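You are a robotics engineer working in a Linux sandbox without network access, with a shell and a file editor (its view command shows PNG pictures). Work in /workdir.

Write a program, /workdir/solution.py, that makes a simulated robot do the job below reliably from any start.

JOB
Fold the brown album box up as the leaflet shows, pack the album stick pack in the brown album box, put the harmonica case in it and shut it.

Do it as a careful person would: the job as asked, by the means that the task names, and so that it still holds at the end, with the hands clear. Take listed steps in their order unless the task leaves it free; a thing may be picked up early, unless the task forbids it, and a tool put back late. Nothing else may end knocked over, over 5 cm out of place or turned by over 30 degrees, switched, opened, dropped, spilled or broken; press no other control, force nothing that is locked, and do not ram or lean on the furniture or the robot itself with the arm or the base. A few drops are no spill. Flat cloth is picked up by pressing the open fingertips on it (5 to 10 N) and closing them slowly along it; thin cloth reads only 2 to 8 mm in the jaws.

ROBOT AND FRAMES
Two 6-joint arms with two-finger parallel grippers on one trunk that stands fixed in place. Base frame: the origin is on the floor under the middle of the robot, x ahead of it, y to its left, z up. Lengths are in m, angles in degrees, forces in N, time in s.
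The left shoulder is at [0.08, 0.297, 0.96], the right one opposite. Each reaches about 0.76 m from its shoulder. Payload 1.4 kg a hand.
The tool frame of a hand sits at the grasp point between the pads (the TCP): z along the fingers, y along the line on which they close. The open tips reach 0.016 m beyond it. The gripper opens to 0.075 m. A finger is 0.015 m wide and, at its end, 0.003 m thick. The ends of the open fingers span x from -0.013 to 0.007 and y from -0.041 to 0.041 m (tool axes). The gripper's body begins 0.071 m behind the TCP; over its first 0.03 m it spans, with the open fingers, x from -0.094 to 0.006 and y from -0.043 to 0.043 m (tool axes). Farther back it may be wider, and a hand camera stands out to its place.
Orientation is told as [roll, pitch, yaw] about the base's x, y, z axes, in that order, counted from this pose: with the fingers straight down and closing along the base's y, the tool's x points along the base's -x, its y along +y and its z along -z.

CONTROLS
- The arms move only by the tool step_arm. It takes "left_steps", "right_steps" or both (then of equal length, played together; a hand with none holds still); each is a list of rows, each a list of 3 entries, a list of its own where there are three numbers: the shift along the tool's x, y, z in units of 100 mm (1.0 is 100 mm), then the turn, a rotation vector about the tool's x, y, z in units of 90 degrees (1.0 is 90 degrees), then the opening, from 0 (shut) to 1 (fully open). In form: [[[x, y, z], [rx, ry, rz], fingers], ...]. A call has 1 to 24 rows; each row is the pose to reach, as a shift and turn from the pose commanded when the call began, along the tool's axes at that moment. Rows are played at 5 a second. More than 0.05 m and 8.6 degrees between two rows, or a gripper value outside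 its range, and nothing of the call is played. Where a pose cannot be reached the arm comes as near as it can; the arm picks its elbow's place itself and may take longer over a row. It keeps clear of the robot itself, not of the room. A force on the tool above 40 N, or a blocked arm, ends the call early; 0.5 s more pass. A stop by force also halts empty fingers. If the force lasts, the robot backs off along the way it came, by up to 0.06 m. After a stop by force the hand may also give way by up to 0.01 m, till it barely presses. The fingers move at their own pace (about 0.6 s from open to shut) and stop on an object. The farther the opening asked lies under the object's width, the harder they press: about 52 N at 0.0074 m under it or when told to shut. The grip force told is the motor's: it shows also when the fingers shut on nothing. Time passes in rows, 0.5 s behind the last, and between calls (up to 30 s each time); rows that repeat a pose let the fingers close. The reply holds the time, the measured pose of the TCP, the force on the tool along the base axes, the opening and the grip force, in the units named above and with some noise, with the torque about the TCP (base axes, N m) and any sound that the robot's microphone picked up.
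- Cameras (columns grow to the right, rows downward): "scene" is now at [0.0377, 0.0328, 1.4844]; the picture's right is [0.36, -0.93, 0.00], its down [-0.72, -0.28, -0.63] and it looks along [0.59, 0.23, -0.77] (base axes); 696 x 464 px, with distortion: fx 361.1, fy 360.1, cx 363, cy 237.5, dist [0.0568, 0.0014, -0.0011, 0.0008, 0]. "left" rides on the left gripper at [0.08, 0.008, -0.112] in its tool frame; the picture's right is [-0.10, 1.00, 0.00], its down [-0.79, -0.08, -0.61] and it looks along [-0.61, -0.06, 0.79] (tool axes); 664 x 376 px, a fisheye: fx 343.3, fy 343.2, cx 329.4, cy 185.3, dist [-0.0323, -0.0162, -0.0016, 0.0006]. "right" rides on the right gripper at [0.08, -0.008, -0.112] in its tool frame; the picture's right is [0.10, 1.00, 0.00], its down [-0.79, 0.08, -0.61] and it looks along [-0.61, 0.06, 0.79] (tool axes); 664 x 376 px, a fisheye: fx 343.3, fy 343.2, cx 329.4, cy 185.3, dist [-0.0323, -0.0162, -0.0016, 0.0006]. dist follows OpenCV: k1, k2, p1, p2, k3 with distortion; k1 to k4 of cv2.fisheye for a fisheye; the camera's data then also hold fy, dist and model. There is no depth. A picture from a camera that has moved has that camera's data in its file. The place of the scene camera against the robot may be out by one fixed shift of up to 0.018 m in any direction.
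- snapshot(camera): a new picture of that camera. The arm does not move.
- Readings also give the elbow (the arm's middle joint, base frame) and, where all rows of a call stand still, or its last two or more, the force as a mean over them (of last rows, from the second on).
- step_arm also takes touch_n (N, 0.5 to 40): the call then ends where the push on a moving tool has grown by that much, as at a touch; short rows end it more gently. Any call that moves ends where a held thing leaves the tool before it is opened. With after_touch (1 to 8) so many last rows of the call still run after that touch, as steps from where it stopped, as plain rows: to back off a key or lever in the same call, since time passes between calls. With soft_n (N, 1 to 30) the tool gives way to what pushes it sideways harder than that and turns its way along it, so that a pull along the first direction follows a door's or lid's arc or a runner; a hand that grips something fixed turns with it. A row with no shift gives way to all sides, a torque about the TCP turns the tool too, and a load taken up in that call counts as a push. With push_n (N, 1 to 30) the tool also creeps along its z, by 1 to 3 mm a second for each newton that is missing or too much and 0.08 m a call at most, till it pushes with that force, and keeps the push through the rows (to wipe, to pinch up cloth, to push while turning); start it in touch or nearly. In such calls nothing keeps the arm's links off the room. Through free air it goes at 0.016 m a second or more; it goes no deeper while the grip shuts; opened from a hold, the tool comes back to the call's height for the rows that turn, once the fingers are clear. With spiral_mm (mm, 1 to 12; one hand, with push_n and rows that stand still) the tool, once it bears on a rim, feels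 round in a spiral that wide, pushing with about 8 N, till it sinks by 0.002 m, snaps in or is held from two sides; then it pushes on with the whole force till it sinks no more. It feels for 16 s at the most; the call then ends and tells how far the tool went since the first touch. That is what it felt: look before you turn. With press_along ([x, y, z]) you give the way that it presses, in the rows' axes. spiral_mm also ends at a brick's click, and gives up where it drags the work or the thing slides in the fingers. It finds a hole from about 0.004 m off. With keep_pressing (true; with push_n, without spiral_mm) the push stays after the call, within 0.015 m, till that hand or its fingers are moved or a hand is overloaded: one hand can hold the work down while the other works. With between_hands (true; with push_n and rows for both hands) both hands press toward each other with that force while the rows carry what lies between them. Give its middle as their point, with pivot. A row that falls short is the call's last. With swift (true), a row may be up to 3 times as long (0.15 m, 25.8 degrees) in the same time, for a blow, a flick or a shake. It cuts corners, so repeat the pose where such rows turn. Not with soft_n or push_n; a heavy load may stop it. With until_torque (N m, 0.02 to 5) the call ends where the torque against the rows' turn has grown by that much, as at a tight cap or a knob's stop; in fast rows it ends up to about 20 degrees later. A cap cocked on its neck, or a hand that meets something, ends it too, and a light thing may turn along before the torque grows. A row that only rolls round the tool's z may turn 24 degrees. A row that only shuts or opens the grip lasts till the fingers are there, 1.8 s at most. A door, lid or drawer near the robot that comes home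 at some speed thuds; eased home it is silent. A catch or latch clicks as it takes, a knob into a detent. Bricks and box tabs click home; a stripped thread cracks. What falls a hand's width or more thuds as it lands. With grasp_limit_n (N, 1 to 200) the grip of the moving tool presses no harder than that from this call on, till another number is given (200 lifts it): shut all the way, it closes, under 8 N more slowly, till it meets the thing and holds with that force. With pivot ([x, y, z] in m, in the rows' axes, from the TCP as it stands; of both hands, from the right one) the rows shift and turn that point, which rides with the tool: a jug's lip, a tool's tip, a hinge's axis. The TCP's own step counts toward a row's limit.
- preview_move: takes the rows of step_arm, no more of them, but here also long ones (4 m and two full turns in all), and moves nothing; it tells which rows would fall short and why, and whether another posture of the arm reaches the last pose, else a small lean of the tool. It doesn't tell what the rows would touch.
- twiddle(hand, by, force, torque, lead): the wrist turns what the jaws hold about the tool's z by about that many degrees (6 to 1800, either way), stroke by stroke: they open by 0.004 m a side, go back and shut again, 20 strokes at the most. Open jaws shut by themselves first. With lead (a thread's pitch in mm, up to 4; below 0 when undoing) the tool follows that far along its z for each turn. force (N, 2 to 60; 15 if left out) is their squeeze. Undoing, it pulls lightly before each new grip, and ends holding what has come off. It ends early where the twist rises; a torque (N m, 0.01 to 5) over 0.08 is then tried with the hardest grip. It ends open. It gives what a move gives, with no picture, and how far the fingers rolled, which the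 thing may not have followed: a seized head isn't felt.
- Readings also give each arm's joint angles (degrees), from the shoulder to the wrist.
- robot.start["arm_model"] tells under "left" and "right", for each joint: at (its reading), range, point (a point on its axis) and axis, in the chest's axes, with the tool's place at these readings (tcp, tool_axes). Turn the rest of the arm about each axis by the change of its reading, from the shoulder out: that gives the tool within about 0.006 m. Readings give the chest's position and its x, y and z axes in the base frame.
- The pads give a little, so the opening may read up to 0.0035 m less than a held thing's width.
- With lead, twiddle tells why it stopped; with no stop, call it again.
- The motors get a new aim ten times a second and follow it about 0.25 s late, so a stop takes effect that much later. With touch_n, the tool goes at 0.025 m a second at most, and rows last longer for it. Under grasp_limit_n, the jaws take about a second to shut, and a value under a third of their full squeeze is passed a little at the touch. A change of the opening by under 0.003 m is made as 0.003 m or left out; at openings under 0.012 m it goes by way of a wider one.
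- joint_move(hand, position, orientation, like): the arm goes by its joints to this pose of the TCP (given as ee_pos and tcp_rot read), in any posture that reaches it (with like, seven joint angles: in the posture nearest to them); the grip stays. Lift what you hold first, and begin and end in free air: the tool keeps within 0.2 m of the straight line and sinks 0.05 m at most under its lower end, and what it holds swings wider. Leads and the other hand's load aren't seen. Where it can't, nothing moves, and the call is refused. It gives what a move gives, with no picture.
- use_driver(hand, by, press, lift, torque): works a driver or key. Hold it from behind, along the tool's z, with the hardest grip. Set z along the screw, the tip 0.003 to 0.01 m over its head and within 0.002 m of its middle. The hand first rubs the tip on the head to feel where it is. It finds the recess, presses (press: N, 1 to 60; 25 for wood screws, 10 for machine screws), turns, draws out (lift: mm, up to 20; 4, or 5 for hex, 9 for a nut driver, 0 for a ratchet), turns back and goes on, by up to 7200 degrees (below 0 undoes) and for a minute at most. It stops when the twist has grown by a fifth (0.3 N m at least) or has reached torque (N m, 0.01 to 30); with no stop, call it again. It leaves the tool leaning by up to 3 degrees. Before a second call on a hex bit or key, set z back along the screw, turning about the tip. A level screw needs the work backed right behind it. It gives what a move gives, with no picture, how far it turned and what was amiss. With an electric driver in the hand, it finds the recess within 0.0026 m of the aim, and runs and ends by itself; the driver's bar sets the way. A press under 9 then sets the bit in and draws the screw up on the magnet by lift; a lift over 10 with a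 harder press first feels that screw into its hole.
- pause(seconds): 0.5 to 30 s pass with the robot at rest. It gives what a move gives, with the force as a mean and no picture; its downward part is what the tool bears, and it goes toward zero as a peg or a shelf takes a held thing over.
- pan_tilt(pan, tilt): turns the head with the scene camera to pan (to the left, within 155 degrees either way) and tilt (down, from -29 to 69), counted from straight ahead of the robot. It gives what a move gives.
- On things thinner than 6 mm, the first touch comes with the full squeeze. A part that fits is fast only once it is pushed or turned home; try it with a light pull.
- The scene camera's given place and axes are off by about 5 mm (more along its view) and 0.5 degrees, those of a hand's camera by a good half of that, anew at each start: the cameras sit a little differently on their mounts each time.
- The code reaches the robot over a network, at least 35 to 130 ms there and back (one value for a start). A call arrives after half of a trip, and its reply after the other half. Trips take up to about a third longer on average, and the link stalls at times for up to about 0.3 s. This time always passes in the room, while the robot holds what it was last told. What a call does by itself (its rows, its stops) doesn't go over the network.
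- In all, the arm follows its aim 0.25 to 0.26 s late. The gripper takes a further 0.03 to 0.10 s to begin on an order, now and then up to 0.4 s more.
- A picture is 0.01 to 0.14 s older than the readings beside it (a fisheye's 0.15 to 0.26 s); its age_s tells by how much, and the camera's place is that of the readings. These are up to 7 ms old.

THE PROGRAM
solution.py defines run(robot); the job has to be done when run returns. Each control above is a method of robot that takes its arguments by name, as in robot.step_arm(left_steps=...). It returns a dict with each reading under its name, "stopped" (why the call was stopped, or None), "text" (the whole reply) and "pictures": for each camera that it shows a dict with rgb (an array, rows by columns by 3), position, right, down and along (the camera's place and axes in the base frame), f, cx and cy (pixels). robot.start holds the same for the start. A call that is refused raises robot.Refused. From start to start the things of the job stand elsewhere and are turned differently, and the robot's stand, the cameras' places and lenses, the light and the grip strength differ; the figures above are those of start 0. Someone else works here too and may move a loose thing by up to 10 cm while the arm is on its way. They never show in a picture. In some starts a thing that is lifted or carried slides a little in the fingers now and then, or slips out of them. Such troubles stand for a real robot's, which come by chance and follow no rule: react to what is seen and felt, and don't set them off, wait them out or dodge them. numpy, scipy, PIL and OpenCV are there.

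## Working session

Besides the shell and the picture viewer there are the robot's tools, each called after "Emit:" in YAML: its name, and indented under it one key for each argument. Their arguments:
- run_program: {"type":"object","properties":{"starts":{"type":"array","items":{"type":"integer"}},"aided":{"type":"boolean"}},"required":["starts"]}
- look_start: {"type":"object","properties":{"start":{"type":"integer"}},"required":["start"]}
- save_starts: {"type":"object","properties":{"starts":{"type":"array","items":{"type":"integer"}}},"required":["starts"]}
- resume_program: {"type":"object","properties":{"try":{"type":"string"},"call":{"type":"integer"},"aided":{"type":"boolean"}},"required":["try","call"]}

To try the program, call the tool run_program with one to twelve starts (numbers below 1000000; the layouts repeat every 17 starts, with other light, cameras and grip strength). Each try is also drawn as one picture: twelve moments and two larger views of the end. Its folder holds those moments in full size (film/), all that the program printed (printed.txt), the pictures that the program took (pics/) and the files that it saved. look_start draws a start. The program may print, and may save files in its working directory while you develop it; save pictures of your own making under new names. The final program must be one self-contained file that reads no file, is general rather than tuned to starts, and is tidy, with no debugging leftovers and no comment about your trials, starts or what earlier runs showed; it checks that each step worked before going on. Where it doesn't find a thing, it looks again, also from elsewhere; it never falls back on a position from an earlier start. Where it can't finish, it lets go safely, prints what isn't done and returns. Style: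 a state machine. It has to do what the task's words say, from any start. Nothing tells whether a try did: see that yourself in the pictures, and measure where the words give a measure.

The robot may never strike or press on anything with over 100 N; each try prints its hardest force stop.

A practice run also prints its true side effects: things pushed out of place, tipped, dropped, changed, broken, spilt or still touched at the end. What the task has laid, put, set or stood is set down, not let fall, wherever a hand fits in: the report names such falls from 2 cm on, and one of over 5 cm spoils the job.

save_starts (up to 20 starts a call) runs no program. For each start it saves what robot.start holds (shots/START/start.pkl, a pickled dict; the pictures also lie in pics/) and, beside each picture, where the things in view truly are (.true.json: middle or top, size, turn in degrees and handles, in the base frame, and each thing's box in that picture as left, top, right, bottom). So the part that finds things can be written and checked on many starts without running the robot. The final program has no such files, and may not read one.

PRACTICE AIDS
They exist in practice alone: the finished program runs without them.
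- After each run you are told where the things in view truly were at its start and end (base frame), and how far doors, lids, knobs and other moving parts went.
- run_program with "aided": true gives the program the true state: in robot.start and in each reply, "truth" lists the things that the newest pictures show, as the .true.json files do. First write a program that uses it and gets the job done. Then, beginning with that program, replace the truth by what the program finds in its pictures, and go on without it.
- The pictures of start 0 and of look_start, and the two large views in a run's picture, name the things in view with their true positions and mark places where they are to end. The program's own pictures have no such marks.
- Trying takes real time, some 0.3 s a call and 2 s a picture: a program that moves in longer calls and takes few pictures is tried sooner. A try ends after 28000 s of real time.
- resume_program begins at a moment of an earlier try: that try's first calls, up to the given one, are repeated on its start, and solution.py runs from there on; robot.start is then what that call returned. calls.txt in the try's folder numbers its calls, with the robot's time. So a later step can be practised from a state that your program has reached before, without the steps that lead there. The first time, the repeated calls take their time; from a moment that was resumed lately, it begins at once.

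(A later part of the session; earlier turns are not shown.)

```bash
cd /workdir/dev; cat src/30_est.py
```

```text
# ---------------------------------------------------------------- pictures

def finger_outline(sign):
    """Points and directions along the contour of a fully open fingertip, in the tool frame."""
    corners = np.array([(-23.8, 37.8, -6), (-6, 37.8, 16), (5.4, 37.8, 16), (5.4, 40.7, 16), (5.4, 44.7, -6)])
    corners = corners * (1, sign, 1) / 1000
    shares = (np.linspace(0, 0.85, 9), np.linspace(0.2, 0.8, 7), np.linspace(0.4, 0.6, 3), np.linspace(0.12, 1, 12))
    steps = np.diff(corners, axis=0)
    return (np.vstack([c + np.outer(k, d) for c, d, k in zip(corners, steps, shares)]),
            np.vstack([np.tile(d, (len(k), 1)) for d, k in zip(steps, shares)]))


def paint_hull(mask, camera, corners):
    i, j = np.triu_indices(len(corners), 1)
    k = np.linspace(0, 1, 6)[:, None, None]
    points = (corners[i] * k + corners[j] * (1 - k)).reshape(-1, 3)
    points = points[(points - camera.place) @ camera.axes[2] > 0.005]
    if len(points) > 2:
        cv2.fillConvexPoly(mask, cv2.convexHull(camera.project(points).astype(np.int32)), 1)


def hand_hulls(width):
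    w = width / 2
    finger = np.array([(0.006, w, 0.017), (-0.008, w, 0.017), (0.006, w + 0.003, 0.017), (-0.008, w + 0.003, 0.017),
                       (0.006, w, -0.062), (-0.09, w, -0.062), (0.006, w + 0.019, -0.062), (-0.09, w + 0.01, -0.062)])
    reach = max(0.045, w + 0.02)
    body = np.array([(x, y, z) for x in (-0.094, 0.007) for y in (-reach, reach) for z in (-0.068, -0.1)])
    return [finger, finger * (1, -1, 1), body]


CUBE = np.array([(x, y, z) for x in (-1, 1) for y in (-1, 1) for z in (-1, 1)], float)
PLATFORM = (np.array([-0.3, -0.43, 0.80]), np.array([0.168, 0.43, 0.885]))


def best_along(strength, k, least):
    best = np.clip(np.argmax(strength * (1 - 0.3 * (k / (k[-1] + 0.5)) ** 2), 1), 1, len(k) - 2)
    a, b, c = (strength[np.arange(len(best)), best + i] for i in (-1, 0, 1))
    shift = k[best] + np.clip(0.25 * (a - c) / np.minimum(a - 2 * b + c, -1e-6), -0.5, 0.5)
    return shift, (b > least) & (a > 0) & (c > 0)


def step_along(image, blind, pixels, normals, reach, least):
    """For each pixel, how far along its normal the image falls most steeply, and whether it does at all."""
    k = np.arange(-reach - 2, reach + 2.01, 0.5)
    grid = pixels[:, None] + normals[:, None] * k[None, :, None]
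    aside = (normals[:, ::-1] * (1.5, -1.5))[:, None]
    profile = (sample(image, grid) + sample(image, grid + aside) + sample(image, grid - aside)) / 3
    fall = profile[:, :-6] - profile[:, 6:]
    return best_along(np.where(sample(blind, grid[:, 3:-3]) > 0, 0, fall), k[3:-3], least)


def ridge_along(image, blind, pixels, normals, reach, least):
    """For each pixel, how far along its normal the image has a ridge, and whether it has one at all."""
    k = np.arange(-reach - 5, reach + 5.01, 0.5)
    grid = pixels[:, None] + normals[:, None] * k[None, :, None]
    profile = np.mean([sample(image, grid + (normals[:, ::-1] * (s, -s))[:, None]) for s in (-4, -2, 0, 2, 4)], 0)
    rise = profile[:, 9:-9] - np.maximum(profile[:, :-18], profile[:, 18:])
    return best_along(np.where(sample(blind, grid[:, 9:-9]) > 0, 0, rise), k[9:-9], least)


class View:
    """One picture with the arms' readings at that time."""

    def __init__(self, name, picture, arms):
        self.name, self.picture, self.arms = name, picture, arms
        self.rgb = cv2.GaussianBlur(picture["rgb"].astype(np.float32), (0, 0), 0.7)
        self.chroma = self.rgb / (self.rgb.sum(2, keepdims=True) + 25)
        red = self.chroma @ (1, 0, -1)
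        grey = (abs(red) < 0.12) & (self.rgb.sum(2) > 200)
        grey &= red <= (np.percentile(red[grey], 30) if grey.any() else 0)
        self.neutral = np.median(self.chroma[grey], axis=0) if grey.any() else np.zeros(3)
        self.brown = self.tint((1, 0, -1))      # naught on the table, 0.16 on card
        self.blind = None

    def tint(self, colour):
        return (self.chroma - self.neutral) @ np.array(colour, np.float32)

    @cached_property
    def card(self):
        """One where the picture shows card, minus one where it shows none, naught where the robot is."""
        return np.clip((self.brown - 0.1) / 0.04, -1, 1) * (1 - self.blind)

    @cached_property
    def flutes(self):
        """How much the picture is speckled with small dark holes, as the card's cut edges are."""
        light = cv2.GaussianBlur(np.log(self.picture["rgb"].sum(2, dtype=np.float32) + 40), (0, 0), 0.6)
        holes = cv2.morphologyEx(light, cv2.MORPH_BLACKHAT, cv2.getStructuringElement(cv2.MORPH_ELLIPSE, (7, 7)))
        return cv2.GaussianBlur(holes, (0, 0), 1.3)


# ---------------------------------------------------------------- what is known of the arms, cameras and card

class Belief:
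    """Kalman filter over the errors of arms and cameras, the card's place and its creases' angles."""

    FLEX = np.array([0, 0.03, 0.02, 0.4, 0.9, 0.7])       # degrees a N m that the readings miss
    PLAY = np.array([0.2, 0.05, 0.02, 0.05, 0.05, 0.04])   # degrees that a link trails its motor
    ARM = ([(0, s) for s in (1, 1.5, 2, 3.5, 1.5, 3.5)]                              # joint zeros
           + [(0, 12), (0, 6), (0, 4), (0, 0.4), (-0.7, 0.6), (0, 0.3)]              # root
           + [(0, s) for s in (2.3, 2.3, 3.6, 0.3, 0.3, 0.3)]                        # camera mount
           + [(-0.4, 0.2), (0, 0.8), (-1.8, 0.9)])                                   # lens
    SCENE = [(0, s) for s in (12, 12, 14, 0.6, 0.6, 0.6, 0.5)]
    JITTER = (0.35, 0.35, 0.35, 0.1, 0.1, 0.1)

    def __init__(self, start):
        blocks = {"left": self.ARM, "right": self.ARM, "scene": self.SCENE, "box": [(0, 1)] * 3,
                  "creases": [(0, 0.05)] * len(CREASES), "jitter": [(0, s) for s in self.JITTER]}
        ends = np.cumsum([len(b) for b in blocks.values()])
        self.part = {name: np.arange(end - len(b), end) for (name, b), end in zip(blocks.items(), ends)}
        prior = np.array(sum(blocks.values(), []), float)
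        self.x, self.cov = prior[:, 0].copy(), np.diag(prior[:, 1] ** 2)
        self.mount = {}
        for hand in ROOT:
            picture, R = start["pictures"][hand], from_rpy(start[hand + "_tcp_rot"])
            axes = np.array([picture["right"], picture["down"], picture["along"]], float)
            self.mount[hand] = ((np.array(picture["position"]) - start[hand + "_ee_pos"]) @ R, axes @ R)

    # -- the card

    @property
    def box(self):
        return self.x[self.part["box"]]

    def angles(self, x=None):
        return dict(zip(CREASES, (self.x if x is None else x)[self.part["creases"]]))

    def frames(self, x=None):
        x = self.x if x is None else x
        return CARD.frames(x[self.part["box"]], self.angles(x))

    def slot(self, crease):
        return self.part["creases"][CREASES.index(crease)]

    def reset(self, index, value, spread):
        index = np.atleast_1d(index)
        self.x[index] = value
        self.cov[index, :] = self.cov[:, index] = 0
        self.cov[index, index] = np.square(spread)

    def loosen(self, index, spread):
        self.cov[index, index] += np.square(spread)

    # -- the arms

    def link_error(self, hand, q, lag, load, x=None):
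        zeros = (self.x if x is None else x)[self.part[hand][:6]]
        return zeros + self.FLEX * (gravity_torque(hand, q) + load) - self.PLAY * lag

    def root_error(self, hand, x=None):
        e = (self.x if x is None else x)[self.part[hand][6:12]]
        return e[:3] / 1000, rot(e[3:])

    def true_link(self, hand, q, x=None):
        """Where the tool truly is at these angles of the links."""
        p, R = forward(hand, q)[:2]
        shift, turn = self.root_error(hand, x)
        return ROOT[hand] + shift + turn @ (p - ROOT[hand]), turn @ R

    def true_tool(self, hand, q, lag, load, x=None):
        """Where the tool truly is at these readings."""
        return self.true_link(hand, q + self.link_error(hand, q, lag, load, x), x)

    def link_angles(self, hand, p, R):
        """Angles of the links that put the tool truly at this pose, and the arm's slack."""
        shift, turn = self.root_error(hand)
        return inverse(hand, ROOT[hand] + (p - ROOT[hand] - shift) @ turn, turn.T @ R)

    # -- the cameras

    def camera(self, view, x=None):
        """The camera of a view and, for a hand's camera, the tool's pose."""
        x = self.x if x is None else x
        e, jitter, picture = x[self.part[view.name]], x[self.part["jitter"]], view.picture
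        if view.name == "scene":
            axes = np.array([picture["right"], picture["down"], picture["along"]], float)
            place = np.array(picture["position"]) + (e[:3] + jitter[:3]) / 1000
            return Camera(picture, place, rot(e[3:6] + jitter[3:] / 5) @ axes, (e[6], 0, 0)), None
        p, R = self.true_tool(view.name, *view.arms[view.name][:3], x)
        p, R = p + jitter[:3] / 1000, rot(jitter[3:]) @ R
        place, axes = self.mount[view.name]
        place = p + R @ (place + e[12:15] @ axes / 1000)
        return Camera(picture, place, rot(e[15:18]).T @ axes @ R.T, e[18:21]), (p, R)

    def admit(self, view):
        """Starts work on a new picture and marks the pixels that the robot covers."""
        self.reset(self.part["jitter"], 0, self.JITTER)
        camera, _ = self.camera(view)
        mask = np.zeros(view.brown.shape, np.uint8)
        for hand, (q, lag, load, width) in view.arms.items():
            p, R = self.true_tool(hand, q, lag, load)
            for hull in hand_hulls(width):
                paint_hull(mask, camera, hull @ R.T + p)
            joints = forward(hand, q)[2]
            limbs = [(joints[0] - EZ * 0.06, joints[1]), (joints[1], joints[2]), (joints[2], joints[3])]
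            if hand != view.name:
                limbs += [(joints[3], joints[4]), (joints[4], p + R @ (-0.044, 0, -0.11))]
                paint_hull(mask, camera, np.vstack([CUBE * 0.025 + (0.08, 0, -0.12), (-0.04, 0, -0.14)]) @ R.T + p)
            for a, b in limbs[:2 if hand == view.name else None]:
                paint_hull(mask, camera, np.vstack([a + CUBE * 0.036, b + CUBE * 0.036]))
        low, high = PLATFORM
        for y in np.linspace(low[1], high[1], 9)[:-1]:
            corners = [(x, y + dy, z) for x in (0.0, high[0]) for dy in (0, high[1] / 4) for z in (low[2], high[2])]
            paint_hull(mask, camera, np.array(corners))
        if camera.fisheye:
            rows, columns = np.indices(mask.shape)
            mask[np.hypot(columns - camera.middle[0], rows - camera.middle[1]) > 335] = 1
        view.blind = cv2.dilate(mask, np.ones((7, 7), np.uint8)).astype(np.float32)

    def solve(self, residual, used, start, scale):
        """Robust iterated update from the present belief; gives the new state and its covariance."""
        x = start.copy()
        for _ in range(3):
            r = residual(x)
            J = np.empty((len(r), len(used)))
            for k, i in enumerate(used):
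                y = x.copy()
                y[i] += 0.01
                J[:, k] = (residual(y) - r) / 0.01
            weight = 1 / (1 + (r / scale) ** 2) / max(scale, 0.8) ** 2
            info = J.T @ (J * weight[:, None])
            gain = self.cov[:, used] @ np.linalg.inv(np.eye(len(used)) + info @ self.cov[np.ix_(used, used)])
            x = self.x + gain @ (info @ (x - self.x)[used] - J.T @ (weight * r))
        cov = self.cov - gain @ info @ self.cov[used]
        return x, (cov + cov.T) / 2

    def fit_fingers(self, view):
        """Learns how a hand's camera is mounted from the open fingertips in its picture."""
        camera, (p, R) = self.camera(view)
        red = view.rgb[..., 0] / 200
        level = np.log(red + 0.05)
        shifts = np.stack(np.meshgrid(*[np.arange(-18, 19.0)] * 2), -1).reshape(-1, 1, 2)
        found = []
        for sign in (1, -1):
            points, along = finger_outline(sign)
            pixels = camera.project(points @ R.T + p)
            normals = unit((camera.project((points + along * 0.01) @ R.T + p) - pixels)[:, ::-1] * (1, -1))
            normals *= np.sign(((pixels - pixels.mean(0)) * normals).sum())
            rise = sample(level, pixels + shifts + normals * 2) - sample(level, pixels + shifts - normals * 2)
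            score = np.minimum(rise, 0.6).mean(1)
            if score.max() < 0.45:
                return False
            pixels = pixels + shifts[score.argmax()]
            shift, ok = step_along(red, np.zeros_like(red), pixels, -normals, 3, 0.06)
            found.append((points[ok], (pixels - normals * shift[:, None])[ok], normals[ok]))
        points, targets, normals = (np.vstack(a) for a in zip(*found))

        def residual(x):
            seen, (p, R) = self.camera(view, x)
            return ((seen.project(points @ R.T + p) - targets) * normals).sum(1)

        x = self.x
        for scale in (10, 2, 1):
            x, cov = self.solve(residual, self.part[view.name][12:], x, scale)
        if np.median(abs(residual(x))) > 0.5:
            return False
        self.x, self.cov = x, cov
        return True

    def unknowns(self, view):
        loose = [i for i in self.part["creases"] if self.cov[i, i] > 0.01]
        return np.concatenate([self.part[view.name], self.part["box"], self.part["jitter"], loose]).astype(int)

    def fit_card(self, view, x, reaches):
        """Fits the card's edges to a picture from this state on; gives a state, its covariance and the share that fits."""
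        used, cov, share = self.unknowns(view), self.cov, 0.0

        def residual(x):
            return ((self.camera(view, x)[0].project(CARD.points(self.frames(x), which)) - targets) * normals).sum(1)

        for reach in reaches:
            frames, camera = self.frames(x), self.camera(view, x)[0]
            found, expected = [], 0
            for edges, seek, image, least in ((CARD.contours, step_along, view.brown, 0.05),
                                              (CARD.rims, ridge_along, view.flutes, 0.05)):
                which, pixels, normals = edges(frames, camera)
                shift, ok = seek(image, view.blind, pixels, normals, reach, least)
                found.append((which[ok], (pixels + normals * shift[:, None])[ok], normals[ok]))
                expected += (sample(view.blind, pixels) == 0).sum()
            which, targets, normals = (np.concatenate(a) for a in zip(*found))
            if len(which) < 20:
                return self.x, self.cov, 0.0
            x, cov = self.solve(residual, used, x, 0.25 * reach)
            share = (abs(residual(x)) < 1.2).sum() / expected
        return x, cov, share
```

```bash
cd /workdir/dev; cat src/35_find.py src/40_arm.py
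```

```text
# ---------------------------------------------------------------- finding things on the table

class Chart:
    """A square map of the table's plane; columns run along x and rows along y."""

    def __init__(self, middle, half, cell):
        self.middle, self.cell, self.count = np.array(middle[:2], float), cell, int(half / cell)
        self.shape = (2 * self.count + 1,) * 2

    def warp(self, camera, image, falloff=0):
        """The picture laid on the table; far parts count for less by this power of their distance."""
        k = np.arange(-self.count, self.count + 1) * self.cell
        ground = np.dstack([*np.meshgrid(self.middle[0] + k, self.middle[1] + k), np.full(self.shape, TABLE)])
        rays = unit(ground - camera.place)
        pixels = np.where((rays @ camera.axes[2] > 0.1)[..., None], camera.project(ground), -9)
        laid = cv2.remap(image.astype(np.float32), pixels.astype(np.float32), None, cv2.INTER_LINEAR)
        return laid * (abs(rays[..., 2]) ** falloff).astype(np.float32) if falloff else laid

    def fill(self, polygons, ring=0):
        """Ones within the polygons, and minus ones in a ring of this width round them."""
        mask = np.zeros(self.shape, np.float32)
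        for polygon in polygons:
            corners = (np.array(polygon)[:, :2] - self.middle) / self.cell + self.count
            cv2.fillConvexPoly(mask, cv2.convexHull(np.round(corners * 8).astype(np.int32)), 1, shift=3)
        size = 2 * int(ring / self.cell) + 1
        return 2 * mask - cv2.dilate(mask, cv2.getStructuringElement(cv2.MORPH_ELLIPSE, (size, size)))

    def overlay(self, level, stencil, turns):
        """The footing of the stencil's middle at which it agrees best with the map, and how well."""
        best, middle = (-np.inf,), (len(stencil) - 1) / 2
        for turn in turns:
            turned = cv2.warpAffine(stencil, cv2.getRotationMatrix2D((middle, middle), -turn, 1), stencil.shape)
            _, score, _, corner = cv2.minMaxLoc(cv2.matchTemplate(level.astype(np.float32), turned, cv2.TM_CCORR))
            best = max(best, (score, corner, turn))
        place = self.middle + (np.array(best[1]) + middle - self.count) * self.cell
        return Footing(place, best[2]), best[0] / abs(stencil).sum()

    def search(self, level, stencil, span):
        rough = self.overlay(level, stencil, range(-span, span + 1, 4))[0]
        return self.overlay(level, stencil, rough.turn + np.arange(-3, 3.1))


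def shadow(camera, points):
    """Where the rays from the camera through these points meet the table."""
    rays = points - camera.place
    return camera.place + rays * ((TABLE - camera.place[2]) / np.minimum(rays[..., 2:], -0.01))


def rectangle(length, width):
    return np.array([(1, 1, 0), (-1, 1, 0), (-1, -1, 0), (1, -1, 0)]) * (length / 2, width / 2, 0)


class Footing:
    """Where a thing stands on the table and how it is turned."""

    def __init__(self, place, turn):
        self.place, self.turn, self.R = np.array([*place[:2], TABLE]), turn, rot(EZ * turn)

    def world(self, points):
        return self.place + np.asarray(points) @ self.R.T

    def local(self, points):
        return (points - self.place) @ self.R


WORKSPACE = (0.5, 0.15)
TABLE_SIZE = np.array([0.80, 0.935])
LEAFLET = np.array([(x, y, z) for x, z in ((0, 0), (0.134, 0.265), (0.193, 0)) for y in (-0.21, 0.21)])


def overlay_card(belief, view, x, span, turn):
    """Slides and turns the card's shadow over the picture; gives the state at which it lies best."""
    camera, box = belief.camera(view, x)[0], belief.part["box"]
    cell, middle = 0.0025 if camera.fisheye and turn < 20 else 0.005, x[box][:2] / 1000
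    chart = Chart(middle, 0.4 + span, cell)
    stencil = Chart(middle, 0.4, cell).fill([shadow(camera, slab) for slab in CARD.slabs(belief.frames(x))], 0.02)
    footing, _ = chart.search(chart.warp(camera, view.card, 2 * camera.fisheye), stencil, turn)
    x = x.copy()
    x[box] = (*footing.place[:2] * 1000, x[box][2] + footing.turn)
    return x


def scan_crease(belief, view, x, crease, angles):
    """Tries these angles of a crease against the picture; gives the state with the best."""
    camera, moving, x = belief.camera(view, x)[0], carried_by(crease), x.copy()
    still, scores = np.zeros(view.card.shape, np.uint8), []
    for i, slab in enumerate(CARD.slabs(belief.frames(x))):
        if i not in moving:
            paint_hull(still, camera, slab)
    flutes = np.minimum(view.flutes, 0.2) * (1 - view.blind)
    for angle in angles:
        x[belief.slot(crease)] = angle
        frames, mask = belief.frames(x), still.copy()
        slabs = CARD.slabs(frames)
        for i in moving:
            paint_hull(mask, camera, slabs[i])
        _, pixels, normals = CARD.rims(frames, camera, moving)
        beside = np.maximum(sample(flutes, pixels + normals * 6), sample(flutes, pixels - normals * 6))
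        scores.append(view.card[mask > 0].sum() + 400 * (sample(flutes, pixels) - beside).sum())
    x[belief.slot(crease)] = angles[np.argmax(scores)]
    return x


def locate(belief, view, unsure=None, span=0.03, turn=4):
    """Brings the belief into line with a picture; `unsure` gives the range of each crease that may be anywhere in it."""
    box, x = belief.part["box"], overlay_card(belief, view, belief.x, span, turn)
    for crease, (low, high) in (unsure or {}).items():
        x = scan_crease(belief, view, x, crease, np.arange(low, high + 1, 2.5))
    if unsure:
        x = overlay_card(belief, view, x, 0.01, 0)
    kept = belief.x.copy(), belief.cov.copy()
    for crease in unsure or ():
        belief.reset(belief.slot(crease), x[belief.slot(crease)], 6)
    belief.loosen(box, np.maximum(abs(x - belief.x)[box] - (8, 8, 3), 0))
    x, cov, share = belief.fit_card(view, x, (10, 6, 3, 3) if view.name != "scene" else (5, 3, 3))
    belief.x, belief.cov = (x, cov) if share > 0.55 else kept
    return share > 0.55


def find_table_and_leaflet(view, camera, frames):
    """The table is the patch of the colour that surrounds the card; the leaflet's foot is a straight gap in it."""
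    chart, frame = Chart(WORKSPACE, 1.1, 0.005), Chart((0, 0), 0.68, 0.005)
    seen = chart.warp(camera, 1 - view.blind) > 0.99
    brown, light = (chart.warp(camera, image) for image in (view.brown, np.log(view.rgb.sum(2) + 1)))
    card = chart.fill(CARD.slabs(frames), 0.01) != 0
    around = (chart.fill(CARD.slabs(frames), 0.05) != 0) & ~card & seen
    alike = np.minimum((0.016 - abs(brown - np.percentile(brown[around], 35))) / 0.006,
                       (0.45 - abs(light - np.median(light[around]))) / 0.1)
    alike = np.where(card, 1, np.clip(alike, -1, 1) * seen)
    top = frame.fill([rectangle(*TABLE_SIZE)], 0.05)
    table, _ = chart.search(np.maximum(alike, -0.3), top, 90)
    foot = frame.fill([rectangle(0.12, 0.42) + (0.06, 0, 0)], 0.03)
    foot[:, frame.count + 6:] = np.maximum(foot[:, frame.count + 6:], 0) / 3
    leaflet, score = chart.search(-alike * chart.fill([table.world(rectangle(*TABLE_SIZE - 0.04))]), foot, 100)
    hidden = chart.fill([shadow(camera, leaflet.world(LEAFLET))])
    table, _ = chart.overlay(alike * (1 - hidden) + hidden * 0.3, top, leaflet.turn + np.arange(-2, 3.0))
    return (table, leaflet) if score > 0.6 else (None, None)


class Item:
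    """A thing to be packed: a block that is told by its colour."""

    DIRECTIONS = np.array([(cos(a), sin(a)) for a in range(0, 360, 12)])

    def __init__(self, name, size, colour, berth):
        self.name, self.dimensions, self.colour, self.berth = name, np.array(size), np.array(colour), berth
        self.size, self.footing = self.dimensions, None

    def corners(self, footing=None, size=None):
        return (footing or self.footing).world((CUBE + EZ) * (self.size if size is None else size) / 2)

    def find(self, view, camera, table):
        """Fits the block, flat or on edge, to the patch of its colour; tells whether it was there."""
        patch = (view.tint(self.colour) > 0.13) & (view.blind == 0)
        patch = cv2.morphologyEx(patch.astype(np.uint8), cv2.MORPH_CLOSE, np.ones((3, 3), np.uint8))
        cut = cv2.dilate(np.pad(view.blind[2:-2, 2:-2], 2, constant_values=1), np.ones((5, 5), np.uint8))
        fits = []
        for outline in cv2.findContours(patch, cv2.RETR_EXTERNAL, cv2.CHAIN_APPROX_NONE)[0]:
            pixels = outline[:, 0]
            ground = shadow(camera, camera.place + camera.rays(pixels))
            area = cv2.contourArea(cv2.convexHull(ground[:, :2].astype(np.float32))) / self.dimensions[:2].prod()
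            if not 0.4 < area < 3.5 or (abs(table.local(ground.mean(0))[:2]) > TABLE_SIZE / 2 + 0.04).any():
                continue
            extent = ground[:, :2] @ self.DIRECTIONS.T
            whole = cut[tuple(pixels[extent.argmax(0)].T[::-1])] == 0
            if whole.mean() < 0.6:
                continue

            def misfit(x, size):
                edge = shadow(camera, self.corners(Footing(x[:2] / 1000, x[2]), size))[:, :2] @ self.DIRECTIONS.T
                excess = (edge.max(0) - extent.max(0)) * 1000 - blur
                return np.where(excess > 0, excess * (0.05 + 0.6 * whole), excess)

            blur = np.linalg.norm(ground.mean(0) - camera.place) / camera.focal[0] * 500
            axis = np.linalg.svd(ground[:, :2] - ground[:, :2].mean(0), full_matrices=False)[2][0]
            for size, handicap in ((self.dimensions, 1), (self.dimensions[[0, 2, 1]], 3)):
                fit = least_squares(misfit, [*ground.mean(0)[:2] * 1000, np.arctan2(axis[1], axis[0]) / RAD],
                                    loss="soft_l1", args=(size,))
                fits.append((abs(fit.fun).mean() * handicap, Footing(fit.x[:2] / 1000, fit.x[2]), size))
        error, footing, size = min(fits, key=lambda fit: fit[0], default=(np.inf, None, None))
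        if error < 5:
            self.footing, self.size = footing, size
        return error < 5


def packing_list():
    return [Item("album stick pack", (0.085, 0.05, 0.018), (1, -1, 0), -38),
            Item("harmonica case", (0.108, 0.036, 0.023), (-1.4, 0, 1.4), 40)]


# ---------------------------------------------------------------- moving the arms

class Pose:
    """A point of the tool at a place, with the tool's axes, its opening and the push that it is to give."""

    def __init__(self, at, R, width, point=TIP, push=(0, 0, 0), twist=(0, 0, 0), aim=None):
        self.at, self.R, self.width, self.point = np.asarray(at, float), R, width, np.asarray(point, float)
        self.push, self.twist = np.asarray(push, float), np.asarray(twist, float)
        self.aim = width if aim is None else aim        # the opening that is asked for

    @property
    def tcp(self):
        return self.at - self.R @ self.point

    def but(self, **changes):
        fields = dict(vars(self), aim=None) if "width" in changes else vars(self)
        return Pose(**{**fields, **changes})

    def towards(self, other, k):
        mixed = {name: value + (getattr(other, name) - value) * k for name, value in vars(self).items()}
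        return Pose(**{**mixed, "R": self.R @ rot(rotvec(self.R.T @ other.R) * k)})


def row_count(a, b):
    """The number of rows that the step from one command to another takes."""
    return int(max(np.linalg.norm(b[0] - a[0]) / 0.047, np.linalg.norm(rotvec(a[1].T @ b[1])) / 8.3)) + 1


def joint_rows(hand, a, b):
    """The number of rows for an even move between two sets of joint angles."""
    poses = [forward(hand, q) for q in np.linspace(a, b, 7)]
    return int(6 * max(max(np.linalg.norm(v[0] - u[0]) / 0.043, np.linalg.norm(rotvec(u[1].T @ v[1])) / 7.8)
                       for u, v in zip(poses, poses[1:]))) + 1


def between(a, b, count):
    turn = rotvec(a[1].T @ b[1])
    return [(a[0] + (b[0] - a[0]) * k, a[1] @ rot(turn * k), b[2]) for k in np.arange(1, count + 1) / count]


class Arm:
    """Turns true poses into commands that allow for the soft joints and their friction."""

    def __init__(self, hand, rig):
        self.hand, self.rig = hand, rig
        self.stiction = np.array([0.15, 0.3, 0.35, 0.45, 0.45, 0.3])
        self.command = self.read()
        self.opening = min(FULL_OPEN, self.width)
        self.drift, self.load = np.zeros(6), np.zeros(6)      # which way each joint last moved, and its load
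        self.goal, self.lead = None, np.zeros(3)              # the last pose asked for, and how far beyond it aims

    def read(self):
        return np.array(self.rig.reply[self.hand + "_ee_pos"]), from_rpy(self.rig.reply[self.hand + "_tcp_rot"])

    @property
    def q(self):
        return inverse(self.hand, *self.read())[0]

    @property
    def width(self):
        return self.rig.reply[self.hand + "_gripper_width"]

    def friction(self, q, load=0):
        return self.stiction + 0.07 * abs(gravity_torque(self.hand, q) + load) / STIFFNESS

    def strain(self):
        return inverse(self.hand, *self.command)[0] - self.q

    def state(self):
        q = self.q
        lag = np.clip((self.strain() + self.load / STIFFNESS) / self.friction(q, self.load), -1, 1)
        return q, lag, self.load, self.width

    def tool(self):
        return self.rig.belief.true_tool(self.hand, *self.state()[:3])

    def here(self, point=TIP):
        p, R = self.tool()
        return Pose(p + R @ point, R, self.width, point, aim=self.opening)

    def felt(self, point=TIP):
        """The push that the tool gives at this point, from how far the joints trail their commands."""
        q = self.q
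        p, R, points, axes = forward(self.hand, q)
        friction = self.friction(q, self.load)
        lever = np.cross(axes, p + R @ point - points) / (STIFFNESS * friction)[:, None]
        return np.linalg.lstsq(lever, self.strain() / friction - self.drift, rcond=None)[0]

    def motor_angles(self, pose):
        """The readings at which the tool truly has this pose, and the load on the joints there."""
        belief = self.rig.belief
        q = belief.link_angles(self.hand, pose.tcp, pose.R)[0]
        p, R, points, axes = forward(self.hand, q)
        load = -(np.cross(axes, p + R @ pose.point - points) @ pose.push + axes @ pose.twist)
        return q - belief.link_error(self.hand, q, 0, load), load

    def plan(self, way, speed, spin):
        """Commands, five a second, along straight lines from the last goal through the poses of `way`."""
        last = self.goal or self.here(way[0].point)
        before, rows = self.motor_angles(last)[0], []
        for goal in way:
            goal = goal.but(at=goal.at + self.lead)
            count = max(np.linalg.norm(goal.at - last.at) / speed, np.linalg.norm(rotvec(last.R.T @ goal.R)) / spin,
                        np.linalg.norm(goal.push - last.push) / 25, 0.01)
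            count = int(np.ceil(count * 5))
            for k in range(1, count + 1):
                pose = last.towards(goal, k / count)
                q, self.load = self.motor_angles(pose)
                self.drift = np.clip(self.drift + (q - before) / 0.1, -1, 1)
                give = self.drift * (self.friction(q, self.load) + Belief.PLAY) - self.load / STIFFNESS
                row = (*forward(self.hand, q + give)[:2], pose.aim)
                rows += between(rows[-1], row, row_count(rows[-1], row)) if rows else [row]
                before = q
            last = goal
        self.goal = last
        return rows

    def glide(self, *way, **options):
        return self.rig.move({self: way}, **options)

    def swing(self, path, width):
        """Moves the links through these angles, in free air, and learns how much the joints stick."""
        rows, before = [], path[0]
        for goal in path[1:]:
            for q in np.linspace(before, goal, joint_rows(self.hand, before, goal) + 1)[1:]:
                self.drift = np.clip(self.drift + (q - before) / 0.1, -1, 1)
                motors = q - self.rig.belief.link_error(self.hand, q, 0, 0)
                row = (*forward(self.hand, motors + self.drift * (self.friction(q) + Belief.PLAY))[:2], width)
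                rows += between(rows[-1], row, row_count(rows[-1], row)) if rows else [row]
                before = q
        self.goal, self.lead, self.load = None, np.zeros(3), np.zeros(6)
        if not self.rig.play({self: rows + rows[-1:]}):
            return False
        excess = np.clip(self.strain() * self.drift - self.friction(self.q), -0.3, 0.3)
        self.stiction = np.maximum(self.stiction + 0.15 * excess * (abs(path[-1] - path[-2]) > 3), 0.05)
        return True


class Rig:
    """The robot with its latest readings."""

    def __init__(self, robot):
        self.robot, self.reply = robot, robot.start
        self.belief = Belief(robot.start)
        self.arms = {hand: Arm(hand, self) for hand in ROOT}

    def call(self, control, **arguments):
        self.reply = {**self.reply, **getattr(self.robot, control)(**arguments)}
        return self.reply

    def play(self, plans, **options):
        """Sends planned commands; tells whether all of them were played."""
        length = max(len(rows) for rows in plans.values())
        plans = {arm: (rows + rows[-1:] * length)[:length] for arm, rows in plans.items()}
        for _ in range(length // 24 + 12):
            lead = max(row_count(arm.command, rows[0]) for arm, rows in plans.items())
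            plans = {arm: between(arm.command, rows[0], lead) + rows[1:] for arm, rows in plans.items()}
            steps = {}
            for arm, rows in plans.items():
                p0, R0 = arm.command
                steps[arm.hand + "_steps"] = [[((p - p0) @ R0 * 10).tolist(), (rotvec(R0.T @ R) / 90).tolist(),
                                               float(np.clip(aim / FULL_OPEN, 0, 1))] for p, R, aim in rows[:24]]
            reply = self.call("step_arm", **steps, **options)
            stop = reply["stopped"] or ""
            cut_short = stop or "out of reach" in reply["text"]
            for arm, rows in plans.items():
                arm.command, arm.opening = (arm.read() if cut_short else rows[:24][-1][:2]), rows[:24][-1][2]
            if cut_short and "held thing" not in stop:
                for arm in plans:
                    arm.goal, arm.load = None, np.zeros(6)
                return False
            done = int(re.search(r"row (\d+)", stop).group(1)) - 1 if stop else 24
            plans = {arm: rows[done:] for arm, rows in plans.items() if rows[done:]}
            if not plans:
                return True
        return False

    def move(self, ways, speed=0.08, spin=35, dwell=0, **options):
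        """Moves one or both hands through their poses."""
        plans = {arm: arm.plan(way, speed, spin) for arm, way in ways.items()}
        return self.play({arm: rows + rows[-1:] * dwell for arm, rows in plans.items()}, **options)

    def follow(self, goals, limit=(0.025, 0.025, 0.025), **options):
        """Moves each hand to its pose, and aims the farther from then on, the more it trails."""
        self.move({arm: [goal] for arm, goal in goals.items()}, **{"speed": 0.05, **options})
        for arm, goal in goals.items():
            short = goal.at - arm.here(goal.point).at
            arm.lead = np.clip(arm.lead + 0.7 * (short - unit(short) * min(0.001, np.linalg.norm(short))),
                               np.negative(limit), limit)

    def view(self, name):
        picture = self.call("snapshot", camera=name)["pictures"][name]
        view = View(name, picture, {hand: arm.state() for hand, arm in self.arms.items()})
        self.belief.admit(view)
        return view
```

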